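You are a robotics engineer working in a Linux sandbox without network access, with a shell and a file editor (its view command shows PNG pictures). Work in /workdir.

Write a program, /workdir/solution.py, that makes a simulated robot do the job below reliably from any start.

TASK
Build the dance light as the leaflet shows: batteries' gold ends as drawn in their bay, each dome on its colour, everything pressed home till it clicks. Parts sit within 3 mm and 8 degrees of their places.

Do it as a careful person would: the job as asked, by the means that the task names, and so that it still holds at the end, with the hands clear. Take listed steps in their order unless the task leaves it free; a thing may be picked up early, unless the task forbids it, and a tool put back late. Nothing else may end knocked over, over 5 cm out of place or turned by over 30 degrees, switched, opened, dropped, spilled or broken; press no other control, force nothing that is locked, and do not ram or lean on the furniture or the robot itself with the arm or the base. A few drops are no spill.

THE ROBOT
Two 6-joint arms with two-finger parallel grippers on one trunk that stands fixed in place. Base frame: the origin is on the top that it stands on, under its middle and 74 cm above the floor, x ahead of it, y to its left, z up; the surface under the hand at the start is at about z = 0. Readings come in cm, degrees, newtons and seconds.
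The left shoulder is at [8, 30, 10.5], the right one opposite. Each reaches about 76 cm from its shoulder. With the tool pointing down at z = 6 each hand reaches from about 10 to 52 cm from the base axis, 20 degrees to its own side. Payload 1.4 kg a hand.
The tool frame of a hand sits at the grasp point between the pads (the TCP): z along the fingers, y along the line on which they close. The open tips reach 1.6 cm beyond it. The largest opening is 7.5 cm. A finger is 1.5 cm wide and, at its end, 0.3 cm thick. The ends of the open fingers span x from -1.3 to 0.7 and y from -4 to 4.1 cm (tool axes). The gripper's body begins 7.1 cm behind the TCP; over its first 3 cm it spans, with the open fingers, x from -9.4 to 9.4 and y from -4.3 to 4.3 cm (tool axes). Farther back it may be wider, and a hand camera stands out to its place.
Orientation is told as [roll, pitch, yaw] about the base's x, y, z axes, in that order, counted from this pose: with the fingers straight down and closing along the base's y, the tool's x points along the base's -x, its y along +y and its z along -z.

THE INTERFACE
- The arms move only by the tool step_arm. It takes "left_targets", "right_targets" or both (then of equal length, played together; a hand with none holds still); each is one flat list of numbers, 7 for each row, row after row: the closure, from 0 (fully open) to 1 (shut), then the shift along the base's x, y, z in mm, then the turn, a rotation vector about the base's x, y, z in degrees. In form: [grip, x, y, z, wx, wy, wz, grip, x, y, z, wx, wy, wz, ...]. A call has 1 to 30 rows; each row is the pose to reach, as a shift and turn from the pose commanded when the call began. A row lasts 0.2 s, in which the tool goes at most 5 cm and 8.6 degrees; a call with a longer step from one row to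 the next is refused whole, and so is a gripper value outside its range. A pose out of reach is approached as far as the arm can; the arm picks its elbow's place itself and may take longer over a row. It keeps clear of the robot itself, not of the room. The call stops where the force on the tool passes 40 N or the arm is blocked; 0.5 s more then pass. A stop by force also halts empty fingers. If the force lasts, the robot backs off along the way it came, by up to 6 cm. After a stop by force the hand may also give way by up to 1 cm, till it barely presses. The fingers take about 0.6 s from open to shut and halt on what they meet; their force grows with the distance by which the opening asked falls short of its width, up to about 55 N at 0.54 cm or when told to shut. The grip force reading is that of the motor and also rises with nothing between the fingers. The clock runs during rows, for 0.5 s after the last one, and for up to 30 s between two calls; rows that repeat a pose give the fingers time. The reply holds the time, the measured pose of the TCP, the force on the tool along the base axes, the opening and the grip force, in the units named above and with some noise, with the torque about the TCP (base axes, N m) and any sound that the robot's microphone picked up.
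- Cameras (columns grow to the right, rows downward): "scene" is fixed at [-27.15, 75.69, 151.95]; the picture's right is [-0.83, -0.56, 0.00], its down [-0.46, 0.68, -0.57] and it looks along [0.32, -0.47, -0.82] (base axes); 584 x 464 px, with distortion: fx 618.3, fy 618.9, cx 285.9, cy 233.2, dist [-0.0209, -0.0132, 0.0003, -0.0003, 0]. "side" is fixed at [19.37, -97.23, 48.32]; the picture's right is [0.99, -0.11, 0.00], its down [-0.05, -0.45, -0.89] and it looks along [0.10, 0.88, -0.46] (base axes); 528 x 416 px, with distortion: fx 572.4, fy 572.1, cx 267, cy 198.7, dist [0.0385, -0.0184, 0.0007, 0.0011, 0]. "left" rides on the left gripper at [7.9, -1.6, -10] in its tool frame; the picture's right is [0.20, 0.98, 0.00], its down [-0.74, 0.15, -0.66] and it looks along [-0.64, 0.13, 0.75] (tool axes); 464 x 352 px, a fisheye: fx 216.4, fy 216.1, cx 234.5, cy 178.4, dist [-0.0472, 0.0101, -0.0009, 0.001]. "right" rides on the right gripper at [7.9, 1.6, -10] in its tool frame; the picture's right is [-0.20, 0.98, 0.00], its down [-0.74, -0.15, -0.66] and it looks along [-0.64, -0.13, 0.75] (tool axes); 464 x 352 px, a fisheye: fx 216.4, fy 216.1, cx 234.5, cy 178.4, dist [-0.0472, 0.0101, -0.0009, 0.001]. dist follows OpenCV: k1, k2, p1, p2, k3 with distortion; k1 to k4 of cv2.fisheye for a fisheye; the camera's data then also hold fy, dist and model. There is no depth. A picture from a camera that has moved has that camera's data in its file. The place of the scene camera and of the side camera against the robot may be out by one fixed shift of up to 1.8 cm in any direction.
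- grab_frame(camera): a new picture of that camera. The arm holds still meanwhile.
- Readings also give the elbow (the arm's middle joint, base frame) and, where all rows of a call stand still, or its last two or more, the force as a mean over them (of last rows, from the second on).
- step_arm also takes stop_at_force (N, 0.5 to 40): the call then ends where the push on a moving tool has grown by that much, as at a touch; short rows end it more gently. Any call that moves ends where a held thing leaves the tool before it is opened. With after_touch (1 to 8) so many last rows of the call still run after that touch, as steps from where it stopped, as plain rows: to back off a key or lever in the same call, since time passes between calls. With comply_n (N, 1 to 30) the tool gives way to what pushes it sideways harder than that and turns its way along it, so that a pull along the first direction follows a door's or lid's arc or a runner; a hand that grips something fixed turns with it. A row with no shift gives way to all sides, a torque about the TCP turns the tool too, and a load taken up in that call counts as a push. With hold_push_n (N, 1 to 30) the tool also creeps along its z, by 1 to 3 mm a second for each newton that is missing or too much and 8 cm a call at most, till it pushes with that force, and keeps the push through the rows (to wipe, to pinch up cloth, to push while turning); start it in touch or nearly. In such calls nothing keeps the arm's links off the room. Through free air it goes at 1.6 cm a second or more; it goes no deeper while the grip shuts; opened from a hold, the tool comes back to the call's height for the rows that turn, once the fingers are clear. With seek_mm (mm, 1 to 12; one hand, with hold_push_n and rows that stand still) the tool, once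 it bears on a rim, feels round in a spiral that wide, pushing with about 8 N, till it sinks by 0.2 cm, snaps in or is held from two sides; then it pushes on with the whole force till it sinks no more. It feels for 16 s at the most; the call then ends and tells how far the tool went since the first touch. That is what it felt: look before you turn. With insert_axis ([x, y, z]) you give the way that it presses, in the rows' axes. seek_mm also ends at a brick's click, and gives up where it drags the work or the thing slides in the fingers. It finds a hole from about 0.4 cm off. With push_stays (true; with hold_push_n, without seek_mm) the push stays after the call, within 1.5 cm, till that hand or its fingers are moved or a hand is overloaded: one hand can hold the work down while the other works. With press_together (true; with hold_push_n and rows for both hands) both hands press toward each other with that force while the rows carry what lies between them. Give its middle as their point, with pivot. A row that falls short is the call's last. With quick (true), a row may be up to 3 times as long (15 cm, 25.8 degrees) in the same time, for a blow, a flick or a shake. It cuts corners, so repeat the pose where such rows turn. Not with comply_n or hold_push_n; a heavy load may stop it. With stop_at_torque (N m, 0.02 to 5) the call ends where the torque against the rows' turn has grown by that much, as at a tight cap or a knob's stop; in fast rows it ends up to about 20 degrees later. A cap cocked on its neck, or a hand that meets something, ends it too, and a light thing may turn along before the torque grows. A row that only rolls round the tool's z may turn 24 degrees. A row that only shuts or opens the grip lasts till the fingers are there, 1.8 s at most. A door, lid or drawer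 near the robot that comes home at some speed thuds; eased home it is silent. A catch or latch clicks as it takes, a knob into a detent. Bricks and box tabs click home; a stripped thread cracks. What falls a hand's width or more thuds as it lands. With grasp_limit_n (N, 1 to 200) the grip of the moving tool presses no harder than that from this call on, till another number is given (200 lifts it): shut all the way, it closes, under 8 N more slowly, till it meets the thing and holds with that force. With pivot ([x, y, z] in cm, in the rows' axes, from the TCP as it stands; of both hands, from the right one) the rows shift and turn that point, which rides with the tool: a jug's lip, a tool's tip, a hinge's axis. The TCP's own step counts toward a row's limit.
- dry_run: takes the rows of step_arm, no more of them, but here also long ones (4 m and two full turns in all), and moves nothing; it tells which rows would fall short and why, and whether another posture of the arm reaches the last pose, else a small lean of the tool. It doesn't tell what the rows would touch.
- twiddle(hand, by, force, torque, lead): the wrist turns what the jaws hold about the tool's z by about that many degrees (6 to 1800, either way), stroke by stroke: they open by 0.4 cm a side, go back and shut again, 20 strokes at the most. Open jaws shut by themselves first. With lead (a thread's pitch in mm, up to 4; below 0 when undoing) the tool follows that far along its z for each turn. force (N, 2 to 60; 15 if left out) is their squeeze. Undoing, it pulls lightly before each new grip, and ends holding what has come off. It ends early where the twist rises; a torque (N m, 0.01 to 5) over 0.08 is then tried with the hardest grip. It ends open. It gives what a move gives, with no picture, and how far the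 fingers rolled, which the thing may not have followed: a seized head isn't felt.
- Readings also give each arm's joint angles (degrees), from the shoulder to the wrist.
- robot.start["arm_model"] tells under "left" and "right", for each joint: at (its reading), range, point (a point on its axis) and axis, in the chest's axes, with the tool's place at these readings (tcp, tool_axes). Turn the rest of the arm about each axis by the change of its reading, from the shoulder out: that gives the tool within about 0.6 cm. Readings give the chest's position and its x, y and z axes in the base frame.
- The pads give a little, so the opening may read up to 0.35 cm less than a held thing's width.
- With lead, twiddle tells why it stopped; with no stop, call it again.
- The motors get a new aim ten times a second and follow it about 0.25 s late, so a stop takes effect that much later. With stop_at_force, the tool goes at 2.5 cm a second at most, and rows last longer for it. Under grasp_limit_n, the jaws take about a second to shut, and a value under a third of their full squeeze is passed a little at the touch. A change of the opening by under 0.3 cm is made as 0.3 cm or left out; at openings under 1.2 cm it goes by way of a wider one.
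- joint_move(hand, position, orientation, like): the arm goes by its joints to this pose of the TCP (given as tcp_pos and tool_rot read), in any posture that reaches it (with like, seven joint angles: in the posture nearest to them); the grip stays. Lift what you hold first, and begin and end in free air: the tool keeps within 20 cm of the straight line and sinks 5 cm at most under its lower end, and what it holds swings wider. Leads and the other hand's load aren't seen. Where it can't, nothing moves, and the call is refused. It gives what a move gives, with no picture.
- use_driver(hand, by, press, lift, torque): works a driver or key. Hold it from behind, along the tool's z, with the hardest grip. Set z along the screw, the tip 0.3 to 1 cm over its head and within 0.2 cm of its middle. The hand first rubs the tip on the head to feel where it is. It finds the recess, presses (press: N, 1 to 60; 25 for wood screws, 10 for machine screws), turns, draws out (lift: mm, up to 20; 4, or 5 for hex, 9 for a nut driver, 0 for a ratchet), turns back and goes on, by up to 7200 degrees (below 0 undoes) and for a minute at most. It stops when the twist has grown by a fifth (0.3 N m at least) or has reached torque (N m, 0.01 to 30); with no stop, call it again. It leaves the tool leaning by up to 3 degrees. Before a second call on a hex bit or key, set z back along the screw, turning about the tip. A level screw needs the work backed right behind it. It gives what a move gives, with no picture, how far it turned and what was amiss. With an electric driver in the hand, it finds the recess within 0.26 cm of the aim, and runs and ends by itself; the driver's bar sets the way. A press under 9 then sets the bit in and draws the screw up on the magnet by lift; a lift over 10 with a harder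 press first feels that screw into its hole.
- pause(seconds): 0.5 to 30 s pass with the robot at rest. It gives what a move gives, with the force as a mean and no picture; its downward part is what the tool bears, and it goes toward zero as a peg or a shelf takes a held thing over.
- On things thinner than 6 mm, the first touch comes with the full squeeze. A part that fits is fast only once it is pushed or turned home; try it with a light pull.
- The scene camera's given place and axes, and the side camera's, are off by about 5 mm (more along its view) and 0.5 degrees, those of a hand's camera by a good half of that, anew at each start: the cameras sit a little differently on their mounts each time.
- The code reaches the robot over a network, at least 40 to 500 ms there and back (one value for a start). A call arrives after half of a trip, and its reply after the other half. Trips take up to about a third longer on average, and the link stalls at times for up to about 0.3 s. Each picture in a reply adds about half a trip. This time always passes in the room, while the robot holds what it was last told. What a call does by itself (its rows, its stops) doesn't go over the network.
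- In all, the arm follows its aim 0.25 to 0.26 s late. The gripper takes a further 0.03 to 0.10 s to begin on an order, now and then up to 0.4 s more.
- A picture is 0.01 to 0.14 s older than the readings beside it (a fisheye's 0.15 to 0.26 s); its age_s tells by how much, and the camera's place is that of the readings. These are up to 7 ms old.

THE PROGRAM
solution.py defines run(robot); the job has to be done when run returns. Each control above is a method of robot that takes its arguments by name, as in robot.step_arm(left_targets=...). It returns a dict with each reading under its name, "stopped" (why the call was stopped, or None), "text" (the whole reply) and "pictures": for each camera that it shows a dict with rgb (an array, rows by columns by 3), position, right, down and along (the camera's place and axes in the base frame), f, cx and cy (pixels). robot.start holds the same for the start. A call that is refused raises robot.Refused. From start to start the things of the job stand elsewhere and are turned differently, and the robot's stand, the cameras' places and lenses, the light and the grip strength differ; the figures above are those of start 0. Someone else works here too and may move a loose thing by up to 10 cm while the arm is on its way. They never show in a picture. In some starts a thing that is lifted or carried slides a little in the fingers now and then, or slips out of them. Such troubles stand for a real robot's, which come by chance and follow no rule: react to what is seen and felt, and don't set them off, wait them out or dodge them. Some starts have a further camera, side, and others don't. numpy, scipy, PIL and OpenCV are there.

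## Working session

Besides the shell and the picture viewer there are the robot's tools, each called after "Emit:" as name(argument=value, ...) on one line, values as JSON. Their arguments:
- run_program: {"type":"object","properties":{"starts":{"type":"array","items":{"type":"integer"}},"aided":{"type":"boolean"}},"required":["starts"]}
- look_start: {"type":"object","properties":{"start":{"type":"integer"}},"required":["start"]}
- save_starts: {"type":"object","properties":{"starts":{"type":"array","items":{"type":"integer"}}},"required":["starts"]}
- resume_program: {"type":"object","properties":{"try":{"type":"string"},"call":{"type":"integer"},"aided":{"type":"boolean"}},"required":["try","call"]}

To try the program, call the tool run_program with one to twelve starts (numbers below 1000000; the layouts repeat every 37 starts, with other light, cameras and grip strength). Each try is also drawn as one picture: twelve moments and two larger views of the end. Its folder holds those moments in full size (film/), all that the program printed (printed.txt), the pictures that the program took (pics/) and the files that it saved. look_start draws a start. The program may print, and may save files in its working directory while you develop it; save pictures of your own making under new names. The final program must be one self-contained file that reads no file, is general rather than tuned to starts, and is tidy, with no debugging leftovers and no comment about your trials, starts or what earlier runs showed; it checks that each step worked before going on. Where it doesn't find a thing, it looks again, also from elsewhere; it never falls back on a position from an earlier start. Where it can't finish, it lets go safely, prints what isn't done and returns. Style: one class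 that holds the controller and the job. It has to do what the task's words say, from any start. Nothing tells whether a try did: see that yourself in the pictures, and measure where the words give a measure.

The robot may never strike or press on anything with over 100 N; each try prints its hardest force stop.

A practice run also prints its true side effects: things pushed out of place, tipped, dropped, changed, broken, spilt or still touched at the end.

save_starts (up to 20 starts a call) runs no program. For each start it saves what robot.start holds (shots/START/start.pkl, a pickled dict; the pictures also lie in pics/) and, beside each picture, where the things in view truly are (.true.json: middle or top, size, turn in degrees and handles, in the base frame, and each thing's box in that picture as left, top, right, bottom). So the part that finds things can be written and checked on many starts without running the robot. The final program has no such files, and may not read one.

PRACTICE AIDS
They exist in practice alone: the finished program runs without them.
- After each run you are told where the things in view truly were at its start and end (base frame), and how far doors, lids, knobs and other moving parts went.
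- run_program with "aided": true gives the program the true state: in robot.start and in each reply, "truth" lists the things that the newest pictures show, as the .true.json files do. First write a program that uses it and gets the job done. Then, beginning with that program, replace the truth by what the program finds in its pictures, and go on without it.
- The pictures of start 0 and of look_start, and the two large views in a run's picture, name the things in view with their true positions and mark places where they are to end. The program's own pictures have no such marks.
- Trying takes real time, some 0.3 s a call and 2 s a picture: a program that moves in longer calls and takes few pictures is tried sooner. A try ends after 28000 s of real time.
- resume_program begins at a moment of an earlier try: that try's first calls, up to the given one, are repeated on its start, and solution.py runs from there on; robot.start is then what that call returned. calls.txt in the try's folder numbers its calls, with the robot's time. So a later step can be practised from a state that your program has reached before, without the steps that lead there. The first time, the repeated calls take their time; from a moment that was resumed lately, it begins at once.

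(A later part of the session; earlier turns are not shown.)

```bash
cd /workdir && cat src/k_control.py
```

```text
# ---------------------------------------------------------------- the controller and the job

HOVER = 2.5  # how high over a part the hand begins to move straight
RELEASE_GAP = 0.7  # how much wider than a part the fingers are opened to let it go
GRIP_FORCE, NIP_FORCE = 45, 20
RELAY_COST = 2.5  # how much better a way home by way of the table has to be than the direct one
ATTEMPTS = 8
PICTURE_AGE = 0.35  # a picture shows the past, so the arm has to have been at rest for so long
# The way of the cover's low corner: how far it is from its place, its height, the share of the tilt, and the yaw.
HOOKING = np.array([(0.3, 0.9, 1, 0), (0.3, 0.45, 1, 0), (0.3, 0.2, 1, 0), (0.3, 0, 1, 0), (0.3, 0, 1, 0), (0, 0, 1, 0),
                    (-0.25, 0, 1, 0), (-0.5, 0, 1, 0), (-0.5, 0, 1, 1.5), (-0.5, 0, 0.8, -1.5), (-0.5, 0, 0.6, 1.5),
                    (-0.5, 0, 0.4, -1.5), (-0.5, 0, 0.2, 0.8), (-0.5, 0, 0, -0.8), (-0.5, 0, 0, 1.5), (-0.5, 0, 0, 0),
                    (-0.5, 0, 0, -1.5), (-0.25, 0, 0, 0), (0, 0, 0, 0), (0, 0, 0, 0)])
WANTED = {'battery': 2, 'bulb': 6}
# Till the room has been seen, the hands stay high and no farther ahead than they are at the start.
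UNSEEN_ROOM = Record(solids=[box(shift(63, 0, 15), (15, 70, 15)), box(shift(30, 0, 4), (25, 70, 5))])


def leaflet():
    """The stages of the job in their order, each with its steps; how the batteries lie is left to be seen."""
    def stage(kind, seats, colours=(None,) * 6):
        return [Record(kind=kind, colour=colour, seat=seat, attempts=0, done=False) for seat, colour in zip(seats, colours)]
    return [stage('battery', [None, None]), stage('cover', [shift(BAY[0], 0, 3.6)]), stage('bulb', shift(SOCKETS + 0.65 * Z)),
            stage('dome', shift(SOCKETS), HUES), stage('knob', [shift(SHAFT)]), stage('spindle', [shift(HUB + 1.2 * Z)]),
            stage('ball', [shift(HUB + 10.55 * Z)])]


def is_parked(arm):
    return np.abs(arm.q - PARKED).max() < 5


def roominess(gap):
    """What a gap between the hand and the things round it is worth."""
    return 6 * np.minimum(gap, 0.4) + np.minimum(gap, 1.5) + 20 * np.minimum(gap - 0.05, 0)


class Setback(Exception):
    """A step did not work out and has to be begun again."""


class NoWay(Setback):
    """The arm cannot get to where it is wanted."""


class DanceLight:

    def __init__(self, robot):
        self.robot = robot
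        self.arms = [Record(name=name, side=side, errors=slice(first, first + 17), grip=0.0, held=None,
                            greys=np.ones((1, 3)), play=FRICTION.copy(), slack=np.zeros(6), motors=None)
                     for name, side, first in (('left', 1, 0), ('right', -1, 17))]
        self.clicked = False
        self.read(robot.start)
        for arm in self.arms:
            arm.command = arm.motors.copy()
            picture = robot.start['pictures'].get(arm.name) or self.grab(arm.name)
            arm.seat = invert(links(arm.side, arm.motors)[6]) @ camera_pose(picture)
        self.state = np.zeros(37)  # the errors of both arms, then x, y and yaw of the base
        self.state[34] = 30
        self.covariance = np.diag(np.r_[ARM_SPREAD, ARM_SPREAD, 5, 5, 20] ** 2)
        self.room, self.wood, self.parts = UNSEEN_ROOM, [], []
        self.mistakes = []  # the parts that a closer look did not bear out
        self.failures = []  # the poses of the tool at which taking or pressing a part went wrong
        self.stages, self.surveys = leaflet(), 0
        self.random = np.random.default_rng(0)

    # ---- readings

    def read(self, reply):
        self.reply = reply
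        heard = reply.get('heard') or ''
        if 'snap' in heard or 'pop' in heard:
            self.clicked = heard.rfind('snap') > heard.rfind('pop')
        for arm in self.arms:
            pose = shift(reply[arm.name + '_tcp_pos'])
            pose[:3, :3] = Rotation.from_euler('xyz', reply[arm.name + '_tool_rot'], degrees=True).as_matrix()
            motors = solve_joints(arm.side, pose @ DOWN)
            told = np.delete(reply[arm.name + '_joint angles'], 2)
            if not np.all(np.abs(motors - told) < 0.5):
                motors = told
            if arm.motors is not None:
                arm.slack = np.clip(arm.slack + motors - arm.motors, -BACKLASH, BACKLASH)
            arm.motors, arm.q = motors, motors - arm.slack
            arm.width = reply[arm.name + '_gripper_width']
            arm.force = np.array(reply[arm.name + '_ft_force'])

    def grab(self, camera):
        return self.robot.grab_frame(camera=camera)['pictures'][camera]

    def other(self, arm):
        return self.arms[arm is self.arms[0]]

    def tool(self, arm, q=None):
        return true_tool(arm.side, self.state[arm.errors], arm.q if q is None else q)

    def postures(self, arm, tool):
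        return readings_for(arm.side, self.state[arm.errors], tool)

    def camera_seat(self, arm):
        return arm.seat @ twist(self.state[arm.errors][11:])

    @property
    def kit(self):
        return kit_pose(self.state[34:])

    def look(self, arm):
        """A picture from the hand's camera, with the hand itself marked as hiding the room."""
        time.sleep(PICTURE_AGE)
        view = make_view(self.grab(arm.name))
        view.tool = self.tool(arm)
        view.pose = view.tool @ self.camera_seat(arm)
        arm.lens = mask_hand(view, arm.width)
        arm.greys = np.vstack([arm.greys, table_greys(arm.lens)])[:1500]
        arm.lens.cast = np.median(arm.greys, 0).astype(np.float32)
        return arm.lens

    # ---- moving

    def send(self, arm, commands, **options):
        """Plays joint commands as rows of the tool's pose; False if the arm was stopped."""
        commands = np.clip(commands, *(LIMITS + [1.5, -1.5]).T)
        poses = links(arm.side, np.vstack([arm.command, commands]))[6]
        rows = np.c_[np.full(len(commands), arm.grip), 10 * (poses[1:, :3, 3] - poses[0, :3, 3]),
                     untwist(poses[1:] @ invert(poses[0]))[:, 3:]]
        self.read(self.robot.step_arm(**{arm.name + '_targets': rows.ravel().tolist()}, **options))
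        arm.command = arm.motors.copy() if self.reply['stopped'] else commands[-1]
        if 'out of reach' in self.reply['text']:
            self.anchor(arm, arm.motors)
            raise NoWay('the %s arm fell short' % arm.name)
        return not self.reply['stopped']

    def anchor(self, arm, q):
        """Makes sure of what the arm is commanded, by a move by joints to a posture that it all but has."""
        tool, arm.command = links(arm.side, q)[6], q.copy()
        self.read(self.robot.joint_move(hand=arm.name, position=tool[:3, 3].tolist(), like=np.insert(q, 2, 0).tolist(),
                                        orientation=Rotation.from_matrix((tool @ DOWN)[:3, :3]).as_euler('xyz', True).tolist()))

    def drive(self, arm, corners, pace=4.5, **options):
        """Plays joint commands along straight stretches, no more than pace cm a row."""
        fine = np.vstack([arm.command, corners])
        fine = np.vstack([np.linspace(a, b, 2 + int(np.abs(b - a).max()))[1:] for a, b in zip(fine, fine[1:])])
        poses = links(arm.side, np.vstack([arm.command, fine]))[6]
        effort = np.cumsum(np.maximum(norm(np.diff(poses[:, :3, 3], axis=0)) / pace,
                                      norm(untwist(poses[1:] @ invert(poses[:-1]))[:, 3:]) / 8.2) + 1e-6)
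        marks = np.linspace(0, effort[-1], 2 + int(effort[-1]))[1:]
        commands = np.stack([np.interp(marks, np.r_[0, effort], np.r_[a, b]) for a, b in zip(arm.command, fine.T)], 1)
        return all(self.send(arm, commands[first:first + 20], **options) for first in range(0, len(commands), 20))

    def lead(self, arm, path):
        """Commands that run ahead of a path of postures by what friction and backlash hold the joints back."""
        commands, at, ahead, play = [], arm.q, arm.command - arm.q, arm.play + BACKLASH
        for q in path:
            moving, way = np.abs(q - at) > 0.03, np.sign(q - at)
            needed = play * np.interp(np.abs(q - at), (0.1, 0.8), (0.7, 1))
            ahead = np.where(moving, way * np.clip(way * ahead, needed, play + 0.3), np.clip(ahead, -play - 0.3, play + 0.3))
            at = np.where(moving, q, at)
            commands.append(at + ahead)
        return np.array(commands)

    def follow(self, arm, path, pace=4.5):
        if not self.drive(arm, self.lead(arm, path), pace):
            raise Setback('the %s arm was stopped: %s' % (arm.name, self.reply['stopped']))

    def solids(self, ignore=None):
        """All that stands on the table."""
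        loose = [part for part in self.parts if part is not ignore and all(part is not arm.held for arm in self.arms)]
        return (self.room.solids + self.wood + kit_solids(self.kit)
                + [solid for part in loose for solid in part_solids(part.kind, self.place_of(part))])

    def own_gap(self, arm, q, balls, now=False):
        """How far the hand is from the robot itself: now, or once the other arm has made way."""
        other, frames = self.other(arm), links(arm.side, q)
        solids = ROBOT_FEET + arm_solids(other.side, other.q if now or other.held else PARKED)
        return np.minimum(clearance(apply(frames[6], balls[:, :3]), balls[:, 3], solids),
                          clearance(apply(invert(frames[1]) @ frames[6], balls[:, :3]), balls[:, 3], [UPPER_ARM_SOLID]))

    def gap(self, arm, q, width=None, ignore=None, load=True, now=False):
        """How far the arm, with what it holds, is from everything else at each posture."""
        balls, other = hand_balls(arm.side, arm.width if width is None else width), self.other(arm)
        if load and arm.held:
            rim = apply(arm.held.grasp, skin(arm.held.kind, 8))
            balls = np.vstack([balls, np.c_[rim, np.zeros(len(rim))]])
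        middles, radii = arm_balls(arm.side, q + self.state[arm.errors][:6])
        points = np.concatenate([apply(self.tool(arm, q), balls[:, :3]), middles], 1)
        gaps = [clearance(points, np.r_[balls[:, 3], radii], self.solids(ignore) + [TABLE]), self.own_gap(arm, q, balls, now)]
        if now or other.held:
            gaps.append(clearance(middles, radii, arm_solids(other.side, other.q)))
        return np.min(gaps, 0)

    def route(self, arm, goal):
        """The corners of a way to a posture that keeps clear of everything."""
        def is_clear(a, b):
            path = np.linspace(a, b, 3 + int(np.abs(b - a).max() / 2))
            away = np.abs(path[:, None] - [arm.q, goal]).max(2)
            return np.all(self.gap(arm, path, now=True) > np.minimum((ends - 0.25 + 0.06 * away).min(1), 2.0))

        def ways_out(q):
            tool = self.tool(arm, q)
            lifted = [shift(0, 0, rise) @ tool @ shift(0, 0, -back) for rise, back in ((4, 0), (2, 5), (10, 0), (6, 9))]
            folded = [q + share * (PARKED - q) * [0, 1, 1, 0, 0, 0] for share in (0.3, 0.6, 1)]
            return [[q]] + [[q, via] for via in list(self.postures(arm, np.array(lifted))) + folded
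                            if joint_margin(via) > 0 and is_clear(q, via)]

        def length(way):
            return (20 + np.abs(np.diff(way, axis=0)).max(1)).sum()
        ends = self.gap(arm, np.array([arm.q, goal]), now=True)
        if is_clear(arm.q, goal):
            return [goal]
        trees = ways_out(arm.q), ways_out(goal)
        pairs = [(first, last) for first in trees[0] for last in trees[1]]
        for _ in range(300):
            for first, last in sorted(pairs, key=lambda pair: length(pair[0] + pair[1][::-1])):
                if is_clear(first[-1], last[-1]):
                    way, corners = first + last[::-1], []
                    while len(way) > 1:
                        way = way[next((k for k in range(len(way) - 1, 1, -1) if is_clear(way[0], way[k])), 1):]
                        corners.append(way[0])
                    return corners
            target = self.random.uniform([-70, -40, 40, -30, 40, -110], [90, 50, 140, 85, 140, 110])
            nearest = [min(tree, key=lambda way: norm(way[-1] - target)) for tree in trees]
            steps = [way[-1] + (target - way[-1]) * min(1, 35 / norm(target - way[-1])) for way in nearest]
            pairs = []
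            for k, (way, step) in enumerate(zip(nearest, steps)):
                if is_clear(way[-1], step):
                    trees[k].append(way + [step])
                    pair = [trees[k][-1], min(trees[1 - k], key=lambda other: norm(other[-1] - step))]
                    pairs.append(pair[::1 - 2 * k])
        raise NoWay('no clear way for the %s arm' % arm.name)

    def travel(self, arm, goal):
        other = self.other(arm)
        if goal is not PARKED and not other.held and not is_parked(other):
            self.park(other)
        for corner in self.route(arm, goal):
            self.follow(arm, [corner], 3.0 if arm.held else 4.5)

    def park(self, arm):
        self.travel(arm, PARKED)
        self.anchor(arm, PARKED)

    def line(self, arm, tool):
        """The postures that lead the tool along a straight line."""
        start = self.tool(arm)
        count = 2 + int(norm(tool[:3, 3] - start[:3, 3]))
        path = self.postures(arm, between(start, tool, np.linspace(0, 1, count)[1:]))
        if np.isnan(path).any():
            raise Setback('out of reach')
        return np.clip(path, *LIMITS.T)

    def glide(self, arm, tool, pace=1.0):
        self.follow(arm, self.line(arm, tool), pace)

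    def settle(self, arm, tool, point, tolerance, most):
        """Nudges the joints till a point in the tool's axes rests where it would at the pose."""
        for _ in range(most):
            if norm((apply(self.tool(arm), point) - apply(tool, point)) / tolerance) < 1:
                break
            self.glide(arm, tool, 0.15)

    def press(self, arm, tool, point, force, way=()):
        """Aims the tool at a pose and winds the soft joints up so far that it bears down on the point with the force."""
        q = self.line(arm, tool)[-1]
        wound = wind_up(arm.side, q, point, force)
        wound *= min(1, MOST_WIND_UP / (np.abs(wound).max() + 1e-9))
        last = q + np.clip(10 * wound, -1, 1) * (arm.play + BACKLASH) + wound
        self.drive(arm, list(self.lead(arm, way)) + [last], 0.2 + force / 25 if force else 0.8)

    def set_grip(self, arm, width, **options):
        arm.grip = float(np.clip(1 - width / OPENING, 0, 1))
        self.send(arm, np.tile(arm.command, (2, 1)), **options)

    # ---- looking

    def viewpoints(self, arm, target, reach, steepest=35, count=1500, gap=2.5):
        """Postures from which the camera sees the target clear of the fingers, at most so far from straight down."""
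        random = self.random
        slant, azimuth = steepest * np.sqrt(random.uniform(0, 1, count)), random.uniform(-180, 180, count)
        sight = turn(2, azimuth) @ turn(1, 180 - slant) @ turn(2, random.uniform(-180, 180, count))
        tools = (shift(target) @ sight @ shift(0, 0, -reach) @ turn(1, random.uniform(10, 24, count))
                 @ shift(-arm.seat[:3, 3]))
        q = self.postures(arm, tools)
        q = q[joint_margin(q) > 5][:250]
        return q[self.gap(arm, q) > gap] if len(q) else q

    def survey(self, arm, spots, reach=32, most=8):
        """Takes pictures till each of the spots on the table has been seen twice from near and above."""
        targets = spots[self.random.integers(0, len(spots), 30)]
        choices = np.vstack([self.viewpoints(arm, target, reach, 40, 60) for target in targets])
        cameras = self.tool(arm, choices) @ self.camera_seat(arm)
        away = cameras[:, None, :3, 3] - spots
        worth = np.clip(2.2 - norm(away) / reach, 0, 1) * np.clip((60 - angle_between(away, Z)) / 25, 0, 1)
        worth *= is_free(arm.lens, project(moved(arm.lens, np.eye(4)), apply(invert(cameras), spots)))
        wanted, chosen = np.full(len(spots), 1.8), []
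        while len(choices) and len(chosen) < most:
            gain = np.minimum(worth, wanted).dot(wanted)
            if gain.max() < 0.04 * len(spots):
                break
            chosen.append(choices[gain.argmax()])
            wanted = np.maximum(wanted - worth[gain.argmax()], 0)
            worth[norm(cameras[:, :3, 3] - cameras[gain.argmax(), :3, 3]) < 0.3 * reach] = 0
        return list(self.tour(arm, chosen))

    def tour(self, arm, postures):
        """Yields a picture from each of the postures that the arm can get to."""
        while postures:
            postures.sort(key=lambda q: np.abs(q - arm.q).max())
            try:
                self.travel(arm, postures.pop(0))
            except NoWay:
                continue
            yield self.look(arm)

    def sight_kit(self, arm, view):
        """Learns from a picture of the base where it stands and how the arm is truly built.

        Gives the pose that the base has for this arm in this posture, or None if the picture does not show it.
        """
        domed = [part.colour for part in self.parts if part.kind == 'dome' and part.built]
        solids = kit_solids(np.eye(4))[4:]
        solids += [solid for part in self.parts if part.built for solid in part_solids(part.kind, part.seat)]
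        if arm.held:
            solids += part_solids(arm.held.kind, invert(self.kit) @ view.tool @ arm.held.grasp)
        kit, matches = find_kit(view, domed)
        if kit is not None:
            fit = fit_discs(view, align_to_spots(view, kit, matches, domed), solids)
        else:
            kit, fit = self.kit, fit_discs(view, invert(self.kit) @ view.pose, solids)
        if not fit:
            return None
        camera, spread = fit

        def misfit(state):
            errors = state[arm.errors]
            expected = invert(kit_pose(state[34:])) @ true_tool(arm.side, errors, arm.q) @ arm.seat @ twist(errors[11:])
            return untwist(shift(-HUB) @ expected @ invert(camera) @ shift(HUB))
        noise = spread + np.diag(ARM_NOISE ** 2)
        slope, miss = jacobian(misfit, self.state), misfit(self.state)
        if miss @ np.linalg.solve(slope @ self.covariance @ slope.T + noise, miss) > 40 or self.covariance[36, 36] > 99:
            self.forget_kit(5, 20)
            self.state[34:] = *apply(kit, HUB)[:2], heading(kit[:3, 0])
        state = self.state
        for _ in range(3):
            slope = jacobian(misfit, state)
            gain = self.covariance @ slope.T @ np.linalg.inv(slope @ self.covariance @ slope.T + noise)
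            state = self.state - gain @ (misfit(state) + slope @ (self.state - state))
        self.state, self.covariance = state, self.covariance - gain @ slope @ self.covariance
        self.note('kit', arm.name, miss, misfit(state), state[34:], np.sqrt(np.diag(spread)))
        leeway = np.diag((3 * ARM_NOISE) ** 2)
        return self.kit @ about_hub(leeway @ np.linalg.solve(leeway + spread, misfit(state)))

    def forget_kit(self, shifted, turned):
        """Allows for the base having been moved by about so much."""
        self.covariance[34:, 34:] += np.diag([shifted, shifted, turned]) ** 2

    def find_base(self, arm):
        """Looks for the base from above, first where it is thought to be and then round about."""
        hub = apply(self.kit, HUB)
        for target in np.vstack([hub, hub, hub + circle(12, 0, 5), [(25, y, TOP) for y in (0, 25, -25)]]):
            choices = self.viewpoints(arm, target, 26 if arm.held is None else 30)
            if len(choices):
                self.travel(arm, choices[np.abs(choices - arm.q).max(1).argmin()])
                if self.sight_kit(arm, self.look(arm)) is not None:
                    return
        raise Setback('the base is not to be seen')

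    def calibrate(self, arm):
        """Looks at the base from postures that differ as much as may be."""
        self.find_base(arm)
        hub = apply(self.kit, HUB)
        choices = np.vstack([self.viewpoints(arm, hub, reach, 50) for reach in (15, 20, 25)])
        chosen = [arm.q]
        for _ in range(7):
            apart = norm((choices[:, None] - chosen) * [1, 1, 1, 1, 1, 0.7]).min(1)
            chosen.append(choices[apart.argmax()])
        for view in self.tour(arm, chosen[1:]):
            self.sight_kit(arm, view)

    def take_stock(self):
        """Looks over the whole table to learn what stands where; every other time from nearer by."""
        self.surveys += 1
        reach = 32 if self.surveys % 2 else 27
        spots = np.stack(combinations(np.arange(10, 70, 3.0), np.arange(-63, 64, 3.0), [0]), 1)
        if self.room is not UNSEEN_ROOM:
            spots = spots[at_cells(self.room.open, spots) > 0.5]
        views = []
        for arm in self.arms:
            far = norm(spots[:, :2] - [6, 30 * arm.side])
            views += self.survey(arm, spots[(spots[:, 1] * arm.side > -3) & (far > 7) & (far < 63)], reach, int(8200 / reach ** 2))
            self.find_base(arm)
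        self.park(arm)
        for view in views:
            blank_out(view, apply(self.kit, KIT_SIZE * np.stack(combinations((-1, 0, 1), (-1, 0, 1), (0, 1)), 1)), 1)
        if self.room is UNSEEN_ROOM:
            self.room = map_room(views) or UNSEEN_ROOM
            if self.room is UNSEEN_ROOM:
                raise Setback('the mats and the leaflet are not to be seen')
        found = find_parts(views, self.room, room_round([box(self.kit, KIT_SIZE)], 1) > 0)
        self.parts = [part for part in self.parts if part.built]
        for part in sorted(found, key=self.doubt):
            if len(self.like(part)) < WANTED.get(part.kind, 1):
                self.parts.append(part)
        self.wood = find_wood(views, self.room, [part for part in self.parts if not part.built])
        self.note('stock', [(part.kind, part.colour, round(part.fit, 2), middle_of(part.kind, part.pose)) for part in self.parts if not part.built])

    def like(self, sort):
        """The known parts of the same kind and colour."""
        return [part for part in self.parts if (part.kind, part.colour) == (sort.kind, sort.colour)]

    def doubt(self, part):
        """Low for a part that fits the pictures well and is not where one was wrongly seen before."""
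        return 0.2 * sum(other.kind == part.kind and norm((other.pose - part.pose)[:3, 3]) < 2 for other in self.mistakes) - part.fit

    def note(self, *what):
        pass
```

```bash
cd /workdir && cat src/m_plan.py src/p_job.py; cat dev.py
```

```text
    # ---- planning

    def place_of(self, part):
        for arm in self.arms:
            if arm.held is part:
                return self.tool(arm) @ part.grasp
        return self.kit @ part.seat if part.built else part.pose

    def rate(self, arm, part, tools, width, goal=None):
        """How good each pose of the tool is for taking or leaving a part, or for pressing it home at a goal."""
        shape, tools = tools.shape[:-2], tools.reshape(-1, 4, 4)
        score = np.full(len(tools), -np.inf)
        slant = angle_between(tools[:, :3, :3] @ arm.seat[:3, 3], Z)
        able = np.flatnonzero((tools[:, 2, 2] < 0.35) & (np.abs(tools[:, 2, 1]) < 0.55) & ((slant < 62) | (goal is None)))
        q = self.postures(arm, tools[able])
        able, q = able[joint_margin(q) > 2], q[joint_margin(q) > 2]
        margin = np.minimum(joint_margin(q), joint_margin(self.postures(arm, shift(0, 0, HOVER) @ tools[able])))
        if len(able):
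            gap = self.gap(arm, q, min(width, OPENING), ignore=part, load=False)
            ease = roominess(gap) + np.minimum(margin, 12) / 6 - 8 * np.abs(tools[able, 2, 1])
            ease -= np.maximum(65 - q[:, 2], 0) / (20 if goal is None else 7)
            for failure in self.failures:
                ease -= 1.5 * np.exp(-(norm((tools[able] - failure)[:, :3].reshape(-1, 12) * np.tile([4, 4, 4, 0.6], 3))) ** 2 / 2)
            if goal is not None:
                wound = wind_up(arm.side, q, goal[:3, 3], 22)
                ease -= np.abs(wound).max(1) / 12 + np.maximum(np.abs(wound).max(1) - MOST_WIND_UP, 0) / 2
                ease -= np.maximum(slant[able] - 40, 0) / 8 + 20 * (joint_margin(q + wound) < 0)
                ease += 8 * np.minimum(self.own_gap(arm, q + wound, hand_balls(arm.side, width)), 0)
            score[able] = np.where((gap > -0.25) & (margin > 1), ease, -np.inf)
        return score.reshape(shape)

    def options(self, arm, part, pose, holds, grip, home=False):
        """For each way to hold the part at a pose, the best pose of the tool and its score."""
        level = pose if part.kind == 'cover' else frame(pose[:3, 3], pose[:3, 2])
        tools = level @ spins(part.kind) @ holds[:, None]
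        scores = self.rate(arm, part, tools, grip.width + RELEASE_GAP if home else grip.opening, pose if home else None)
        return tools[np.arange(len(holds)), scores.argmax(1)], scores.max(1)

    def ends(self, part, pose, arms, home=False):
        """The options of each arm and grip for one end of a part's way."""
        return {(arm.name, k): self.options(arm, part, pose, grip.holds, grip, home)
                for arm in arms for k, grip in enumerate(grips(part.kind)) if grip.firm or not home}

    def carry(self, part, starts, finishes):
        """The best way to carry a part in one grasp, from the options at both ends."""
        plans = []
        for name, k in sorted(starts.keys() & finishes.keys()):
            grip, (takes, taking), (leaves, leaving) = grips(part.kind)[k], starts[name, k], finishes[name, k]
            best = (taking + leaving + grip.merit).argmax()
            plans.append(Record(arm=self.arms[name == 'right'], grip=grip, height=grip.heights[best], rest=None,
                                take=takes[best], leave=leaves[best], taking=taking[best],
                                score=taking[best] + leaving[best] + grip.merit[best]))
        return max(plans, key=lambda plan: plan.score)

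    def free_spots(self, part):
        """Places with room all round on the table or a mat."""
        places = np.stack(combinations(np.arange(12, 48, 2.0), np.arange(-50, 51, 2.0)), 1)
        spots = np.c_[places, ground(self.room, places)]
        size = 6.5 if part.kind in ('ball', 'cover', 'spindle') else 4.5
        around = spots[:, None] + np.vstack([circle(size, 0, 12), circle(size / 2, 0, 7), circle(0, 0, 1)])
        even = (ground(self.room, around) == spots[:, 2:]) & (at_cells(mean_over(self.room.open, (9, 9)), around) > 0.7)
        return spots[even.all(1) & (clearance(around + 0.5 * Z, np.zeros(20), self.solids(part) + ROBOT_FEET) > 0.45)]

    def rests(self, part, homes):
        """Poses in which to put a part down, with how well it can be carried home from each; the best first."""
        kind, spots, rests = KINDS[part.kind], self.random.permutation(self.free_spots(part))[:50], []
        ways = [resting_poses(part.kind, 30)[len(kind.stands):]]
        ways += [shift(0, 0, kind.foot) @ turn(2, np.arange(0, 180, 30))] if kind.foot is not None else []
        for resting in ways if len(spots) else ():
            poses = (shift(spots)[:, None] @ resting).reshape(-1, 4, 4)
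            worth = np.full(len(poses), -np.inf)
            for (name, k), (_, leaving) in homes.items():
                arm, grip = self.arms[name == 'right'], grips(part.kind)[k]
                holds, balls = turn(2, [0, 180]) @ grip.holds[:, None], hand_balls(arm.side, grip.opening)
                over_table = (apply(resting[0] @ holds, balls[:, :3])[..., 2] - balls[:, 3]).min(2).max(1)
                hope = leaving + grip.merit + roominess(over_table)
                order = np.argsort(-hope)
                usable = order[np.sort(np.unique(grip.leans[order], return_index=True)[1])][:10]
                scores = self.rate(arm, part, poses[:, None, None] @ holds[usable], grip.opening).max(2)
                worth = np.maximum(worth, (scores + (leaving + grip.merit)[usable]).max(1))
            rests += [rest for rest in zip(worth, poses) if np.isfinite(rest[0])]
        return sorted(rests, key=lambda rest: -rest[0])

    def plan(self, part, arms):
        """How to carry a part home, or else to a rest from where that is easier."""
        starts, homes = self.ends(part, part.pose, arms), self.ends(part, self.kit @ part.seat, self.arms, True)
        best = self.carry(part, starts, homes)
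        ideal = max((leaving + grips(part.kind)[k].merit).max() for (_, k), (_, leaving) in homes.items())
        if best.score < ideal + 4 - RELAY_COST:
            rests = self.rests(part, homes)
            for worth, pose in rests[:8] + rests[8:300:12]:
                if worth - RELAY_COST > best.score + 0.3:
                    plan = self.carry(part, starts, self.ends(part, pose, arms))
                    if np.isfinite(plan.score):
                        plan.rest, plan.score = pose, min(plan.score + 1 - min(plan.taking, 0), worth) - RELAY_COST
                        best = max(best, plan, key=lambda plan: plan.score)
        if not np.isfinite(best.score):
            best.arm = min(arms, key=lambda arm: -arm.side * part.pose[1, 3])
        return best

    def easiest(self, steps):
        """Of the steps that may come next and the loose parts for them, the pair that is easiest to do."""
        pairs = [(step, part) for step in steps for part in self.like(step) if not part.built]
        if len(pairs) < 2:
            return pairs[0] if pairs else None
        starts = {id(part): part for _, part in pairs}
        starts = {key: self.ends(part, part.pose, self.arms) for key, part in starts.items()}
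        homes = {id(step): self.ends(step, self.kit @ step.seat, self.arms, True) for step in steps}
        return max(pairs, key=lambda pair: max(self.carry(pair[1], starts[id(pair[1])], homes[id(pair[0])]).score, -9)
                   - 3 * pair[0].attempts)
    # ---- the job

    def get_ready(self):
        for arm in self.arms:
            self.follow(arm, [PARKED])
        for arm in self.arms:
            self.calibrate(arm)

    def battery_seats(self):
        """The poses of the batteries, as they are drawn on the floor of their bay."""
        arm, sides = self.arms[int(apply(self.kit, BAY)[1] < 0)], np.zeros(2)
        for reach in (22, 25, 28) * 2:
            for view in self.tour(arm, list(self.viewpoints(arm, apply(self.kit, BAY), reach, 25, 3000)[:1])):
                if self.sight_kit(arm, view) is not None:
                    sides += [gold_side(view, self.kit, seat) for seat in BATTERY_SEATS]
            self.note('gold', sides)
            if np.abs(sides).min() > 0.2:
                return [frame([BAY[0], seat, 2.1], side * Y) for seat, side in zip(BATTERY_SEATS, sides)]
        raise Setback('the drawing in the battery bay cannot be made out')

    def recover(self):
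        """Frees the hands after a setback and takes the arms out of the way."""
        for arm in self.arms:
            if arm.held:
                self.set_grip(arm, 0)
                if self.is_held(arm):
                    self.put_aside(arm)
                else:
                    self.parts = [part for part in self.parts if part is not arm.held]
                    self.let_go(arm)
        for arm in sorted(self.arms, key=lambda arm: -np.abs(arm.q - PARKED).max()):
            self.park(arm)

    def persist(self, action, *arguments):
        """Tries an action till it has worked."""
        for attempt in range(ATTEMPTS):
            try:
                if attempt:
                    self.recover()
                return action(*arguments)
            except (Setback, self.robot.Refused) as setback:
                print('Setback: %s' % setback)
        raise Setback('gave up')

    def do_one(self, steps):
        """Does one of the steps that may come next."""
        steps = [step for step in steps if not step.done]
        if not steps:
            return
        if len([part for part in self.parts if part.kind == steps[0].kind and not part.built]) < len(steps):
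            self.take_stock()
        pair = self.easiest(steps)
        if pair is None:
            raise Setback('no %s is to be found' % steps[0].kind)
        step, part = pair
        self.note('=====', step.kind, step.colour, step.seat[:3, 3], part.pose[:3, 3])
        step.attempts, part.seat = step.attempts + 1, step.seat
        try:
            self.build_in(part)
        finally:
            step.done = part.built

    def prepare(self):
        self.persist(self.get_ready)
        self.persist(self.take_stock)
        for step, seat in zip(self.stages[0], self.persist(self.battery_seats)):
            step.seat = seat

    def build(self):
        """Does the steps of the leaflet in their order; within a stage the order is free."""
        try:
            self.prepare()
            for steps in self.stages:
                while not all(step.done for step in steps):
                    self.persist(self.do_one, steps)
        except Setback:
            pass
        self.stand_clear()
        left = [' '.join(filter(None, (step.colour, step.kind))) for steps in self.stages for step in steps if not step.done]
        print('Not done: ' + ', '.join(left) if left else 'The dance light is built.')

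    def stand_clear(self):
        """Ends with empty hands, away from the work."""
        try:
            self.persist(self.recover)
        except Setback:
            for arm in self.arms:
                self.set_grip(arm, OPENING)


def run(robot):
    DanceLight(robot).build()
"""development harness: logs all calls, prints notes"""
import sys, pickle, time, traceback
sys.path.insert(0,'/workdir')
import core
from core import *
np.set_printoptions(precision=2,suppress=True,linewidth=200)
class Spy:
    def __init__(s,r):
        s._r=r; s.start=r.start; s.Refused=r.Refused; s.n=0; s.truth=r.start.get('truth'); s.f=open('calls.pkl','wb')
    def __getattr__(s,name):
        def call(**k):
            o=getattr(s._r,name)(**k); s.n+=1
            if o.get('truth'): s.truth=o['truth']
            pickle.dump((s.n,name,k,{a:b for a,b in o.items() if a!='pictures'}),s.f); s.f.flush()
            return o
        return call
class Dev(DanceLight):
    def __init__(s,robot):
        core.print=s.say
        s.vf=open('views.pkl','wb'); s.nv=0; s.tag=''; s.t0=time.time()
        super().__init__(Spy(robot))
    def note(s,*w):
        if not hasattr(s,'lf'): s.lf=open('log.txt','w')
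        if w[0]=='kit':
            if abs(w[2][:3]).max()<.25 and s.robot.n>45: return
            w=(w[0],w[1],w[2],w[4])
        if w[0]=='stock': w=('stock',' '.join(f'{c or k}:{f}@{p[0]:.0f},{p[1]:.0f}' for k,c,f,p in w[1]))
        print(f"[{s.robot.n} {s.reply['time']:.0f}s]",*[(round(float(x),2) if isinstance(x,(float,np.floating)) else x) for x in w],flush=True,file=s.lf)
    def say(s,t):
        s.note(t); s.said=getattr(s,'said',0)+1
        if s.said<5 or not t.startswith('Setback'): print(f'[{s.robot.n}]',t[:110])
    def look(s,arm):
        v=super().look(arm); v.n=s.nv; s.nv+=1
        pickle.dump(dict(vars(v),arm=arm.name,q=arm.q,seat=arm.seat,width=arm.width,tag=s.tag,call=s.robot.n,state=s.state.copy(),truth=s.robot.truth,
            held=arm.held and dict(vars(arm.held))),s.vf); s.vf.flush()
        return v
    only=None; resume=None
    def prepare(s):
        if s.resume:
            run,n=s.resume; import glob
            vars(s).update(pickle.load(open(glob.glob(f'/workdir/runs/{run}*')[0]+f'/snap{n}.pkl','rb'))); s.read(s.robot.start)
            for a in s.arms: vars(a).setdefault('greys',np.ones((1,3)))
        else: super().prepare()
        if s.only: s.stages=[st for st in s.stages if st[0].kind in s.only]
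    def do_one(s,steps):
        pickle.dump({k:v for k,v in vars(s).items() if k not in('robot','lf','vf','reply','t0','nv')}|{'arms':[Record(**{**vars(a),'lens':Record(**{k:v for k,v in vars(a.lens).items() if k not in('looks','edges')})}) for a in s.arms]},open(f'snap{s.robot.n}.pkl','wb'))
        super().do_one(steps)
    def show(s,arm,*w):
        o=s.reply; T=s.tool(arm)
        s.note(*w,arm.name[0],'p',T[:3,3],'F',arm.force,'T',np.array(o[arm.name+'_torque']),'w',arm.width,o[arm.name+'_grip_force'],'cmd-q',arm.command-arm.motors,o['stopped'] or '')
    def save_state(s):
        pickle.dump((s.state,s.covariance,[(a.seat,a.slack,a.command,a.play,a.grip) for a in s.arms],s.robot.n),open('state.pkl','wb'))
    def load_state(s,run):
        s.state,s.covariance,A,n=pickle.load(open(f'/workdir/runs/{run}/state.pkl','rb'))
        for a,x in zip(s.arms,A): a.seat,a.slack,a.command,a.play,a.grip=x; a.q=a.motors-a.slack
def stream(path):
    out=[]
    with open(path,'rb') as f:
        while True:
            try: out.append(pickle.load(f))
            except (EOFError,pickle.UnpicklingError): return out
def views(run):
    import glob
    return [Record(**{'plain':True,'cast':np.ones(3,np.float32),**d}) for d in stream(sorted(glob.glob(f"/workdir/runs/{run}*"))[0]+'/views.pkl')]
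def calls(run):
    import glob
    return stream(sorted(glob.glob(f"/workdir/runs/{run}*"))[0]+'/calls.pkl')
def startup(d,gauge=True):
    for a in d.arms: d.follow(a,[PARKED])
    d.state[34:]=30,3,0
    if gauge:
        b=[t for t in d.robot.truth if 'base' in t['name']][0]
        K=shift(*b['centre'][:2],0)@turn(2,b['yaw']); d.state[34:]=*apply(K,HUB)[:2],b['yaw']; d.covariance[34:,34:]=np.diag([.03,.03,.3])**2
    d.room=[box(shift(63,5,15),(15,60,15)),box(shift(30,3,4),(25,55,5))]
    for a in d.arms:
        Q=d.viewpoints(a,[30,3,4],30); d.travel(a,Q[np.abs(Q-a.q).max(1).argmin()])
        d.sight_kit(a,d.look(a)); d.calibrate(a); d.travel(a,PARKED)
def room0(d,dx=0,dy=0):
    d.ground=lambda p: np.where((abs(p[...,0]-35.75-dx)<14.75)&((abs(p[...,1]-19.5-dy)<10.5)|(abs(p[...,1]+33.5-dy)<10.5)),.8,0.)
    d.room=[box(shift(35.75+dx,19.5+dy,.4),(14.75,10.5,.4)),box(shift(35.75+dx,-33.5+dy,.4),(14.75,10.5,.4)),
            box(shift(53+dx,-3+dy,0)@turn(1,25)@shift(3,0,15),(3.5,21,16)),box(shift(48+dx,52+dy,5.5),(17,14,6)),box(shift(80+dx,0,20),(4,80,30))]
def closeup(d,a,P,reach,slant,n=1,tag='',gap=1.5):
    """n views at about that slant, spread in azimuth"""
    Q=np.vstack([d.viewpoints(a,P,reach,slant+8,4000,gap) for k in range(3)])
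    C=(d.tool(a,Q)@a.seat)[:,:3,3]-P; s=angle_between(C,Z); k=s>slant-8; Q=Q[k]; C=C[k]
    if not len(Q): d.note('no view',tag); return
    ch=[np.abs(Q-a.q).max(1).argmin()]
    while len(ch)<n: ch.append(angle_between(C[:,None],C[ch]).min(1).argmax())
    for i in ch:
        d.tag=tag; d.travel(a,Q[i]); d.look(a)
def face(v,P,half=2.5,k=50,up=Z):
    """perspective view centred on P, plane through P square to the ray, k px/cm"""
    P=np.asarray(P,float); r=unit(P-v.pose[:3,3]); u=unit(up-r*(up@r)); x=np.cross(r,u)
    hx,hy=(half,half) if np.isscalar(half) else half
    a,b=np.meshgrid(np.arange(-hx,hx,1/k),np.arange(hy,-hy,-1/k))
    return cv2.remap(v.rgb,project(v,P+a[...,None]*x+b[...,None]*u).astype(np.float32),None,cv2.INTER_CUBIC)
def plane(v,T,hx,hy,k=50):
    """picture on the x-y plane of pose T"""
    a,b=np.meshgrid(np.arange(-hx,hx,1/k),np.arange(hy,-hy,-1/k))
    return cv2.remap(v.rgb,project(v,T[:3,3]+a[...,None]*T[:3,0]+b[...,None]*T[:3,1]).astype(np.float32),None,cv2.INTER_CUBIC)
def ticks(im,k=50,g=1.0):
    im=(255*(im/255.)**g).astype(np.uint8); h,w=im.shape[:2]
    for i in range(-20,21):
        for j in range(-20,21):
            x,y=w//2+int(i*k),h//2+int(j*k)
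            if 0<=x<w and 0<=y<h: cv2.circle(im,(x,y),2 if i==j==0 else 1,(255,0,255),-1)
    return im
def truth_parts(d,T=None):
    """parts from the truth (start 0 has the three unlisted ones added)"""
    T=T or json.load(open('/workdir/shots/0/pics/000_scene.true.json'))['things']; P=[]
    for t in T:
        n=t['name']; c=np.array(t['centre'],float); y=t['yaw']
        if 'base' in n: continue
        kind='cover' if 'cover' in n else 'battery' if 'battery' in n else 'bulb' if 'bulb' in n else 'dome' if 'dome' in n else 'knob' if 'wheel' in n else n
        if kind=='battery': pose=frame(c,turn(2,y)[:3,1])
        elif kind=='cover': pose=shift(c-[0,0,.9])@turn(2,y)
        else: pose=frame(c,Z if t['tilt']<45 else turn(2,y)[:3,0])@shift(0,0,{'bulb':-.9,'dome':-1.7,'knob':-.9}[kind])
        P.append(Record(kind=kind,colour=n.split()[0] if kind=='dome' else None,pose=pose,built=False,seat=None,grasp=None))
    for kind,c in (('knob',(35.75,-44.1,.8)),('spindle',(38.1,-34.12,2.0)),('ball',(44.57,-29.1,5.3))):
        P.append(Record(kind=kind,colour=None,pose=shift(c),built=False,seat=None,grasp=None))
    return P
def overlay(v,parts,k=3):
    im=cv2.resize(v.rgb,None,fx=k,fy=k,interpolation=cv2.INTER_CUBIC)
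    for kind,pose in parts:
        for u in project(v,apply(pose,skin(kind,24))): cv2.circle(im,tuple(int(x) for x in np.round((u+.5)*k-.5)),1,(255,0,255),-1)
    return im
import json
```

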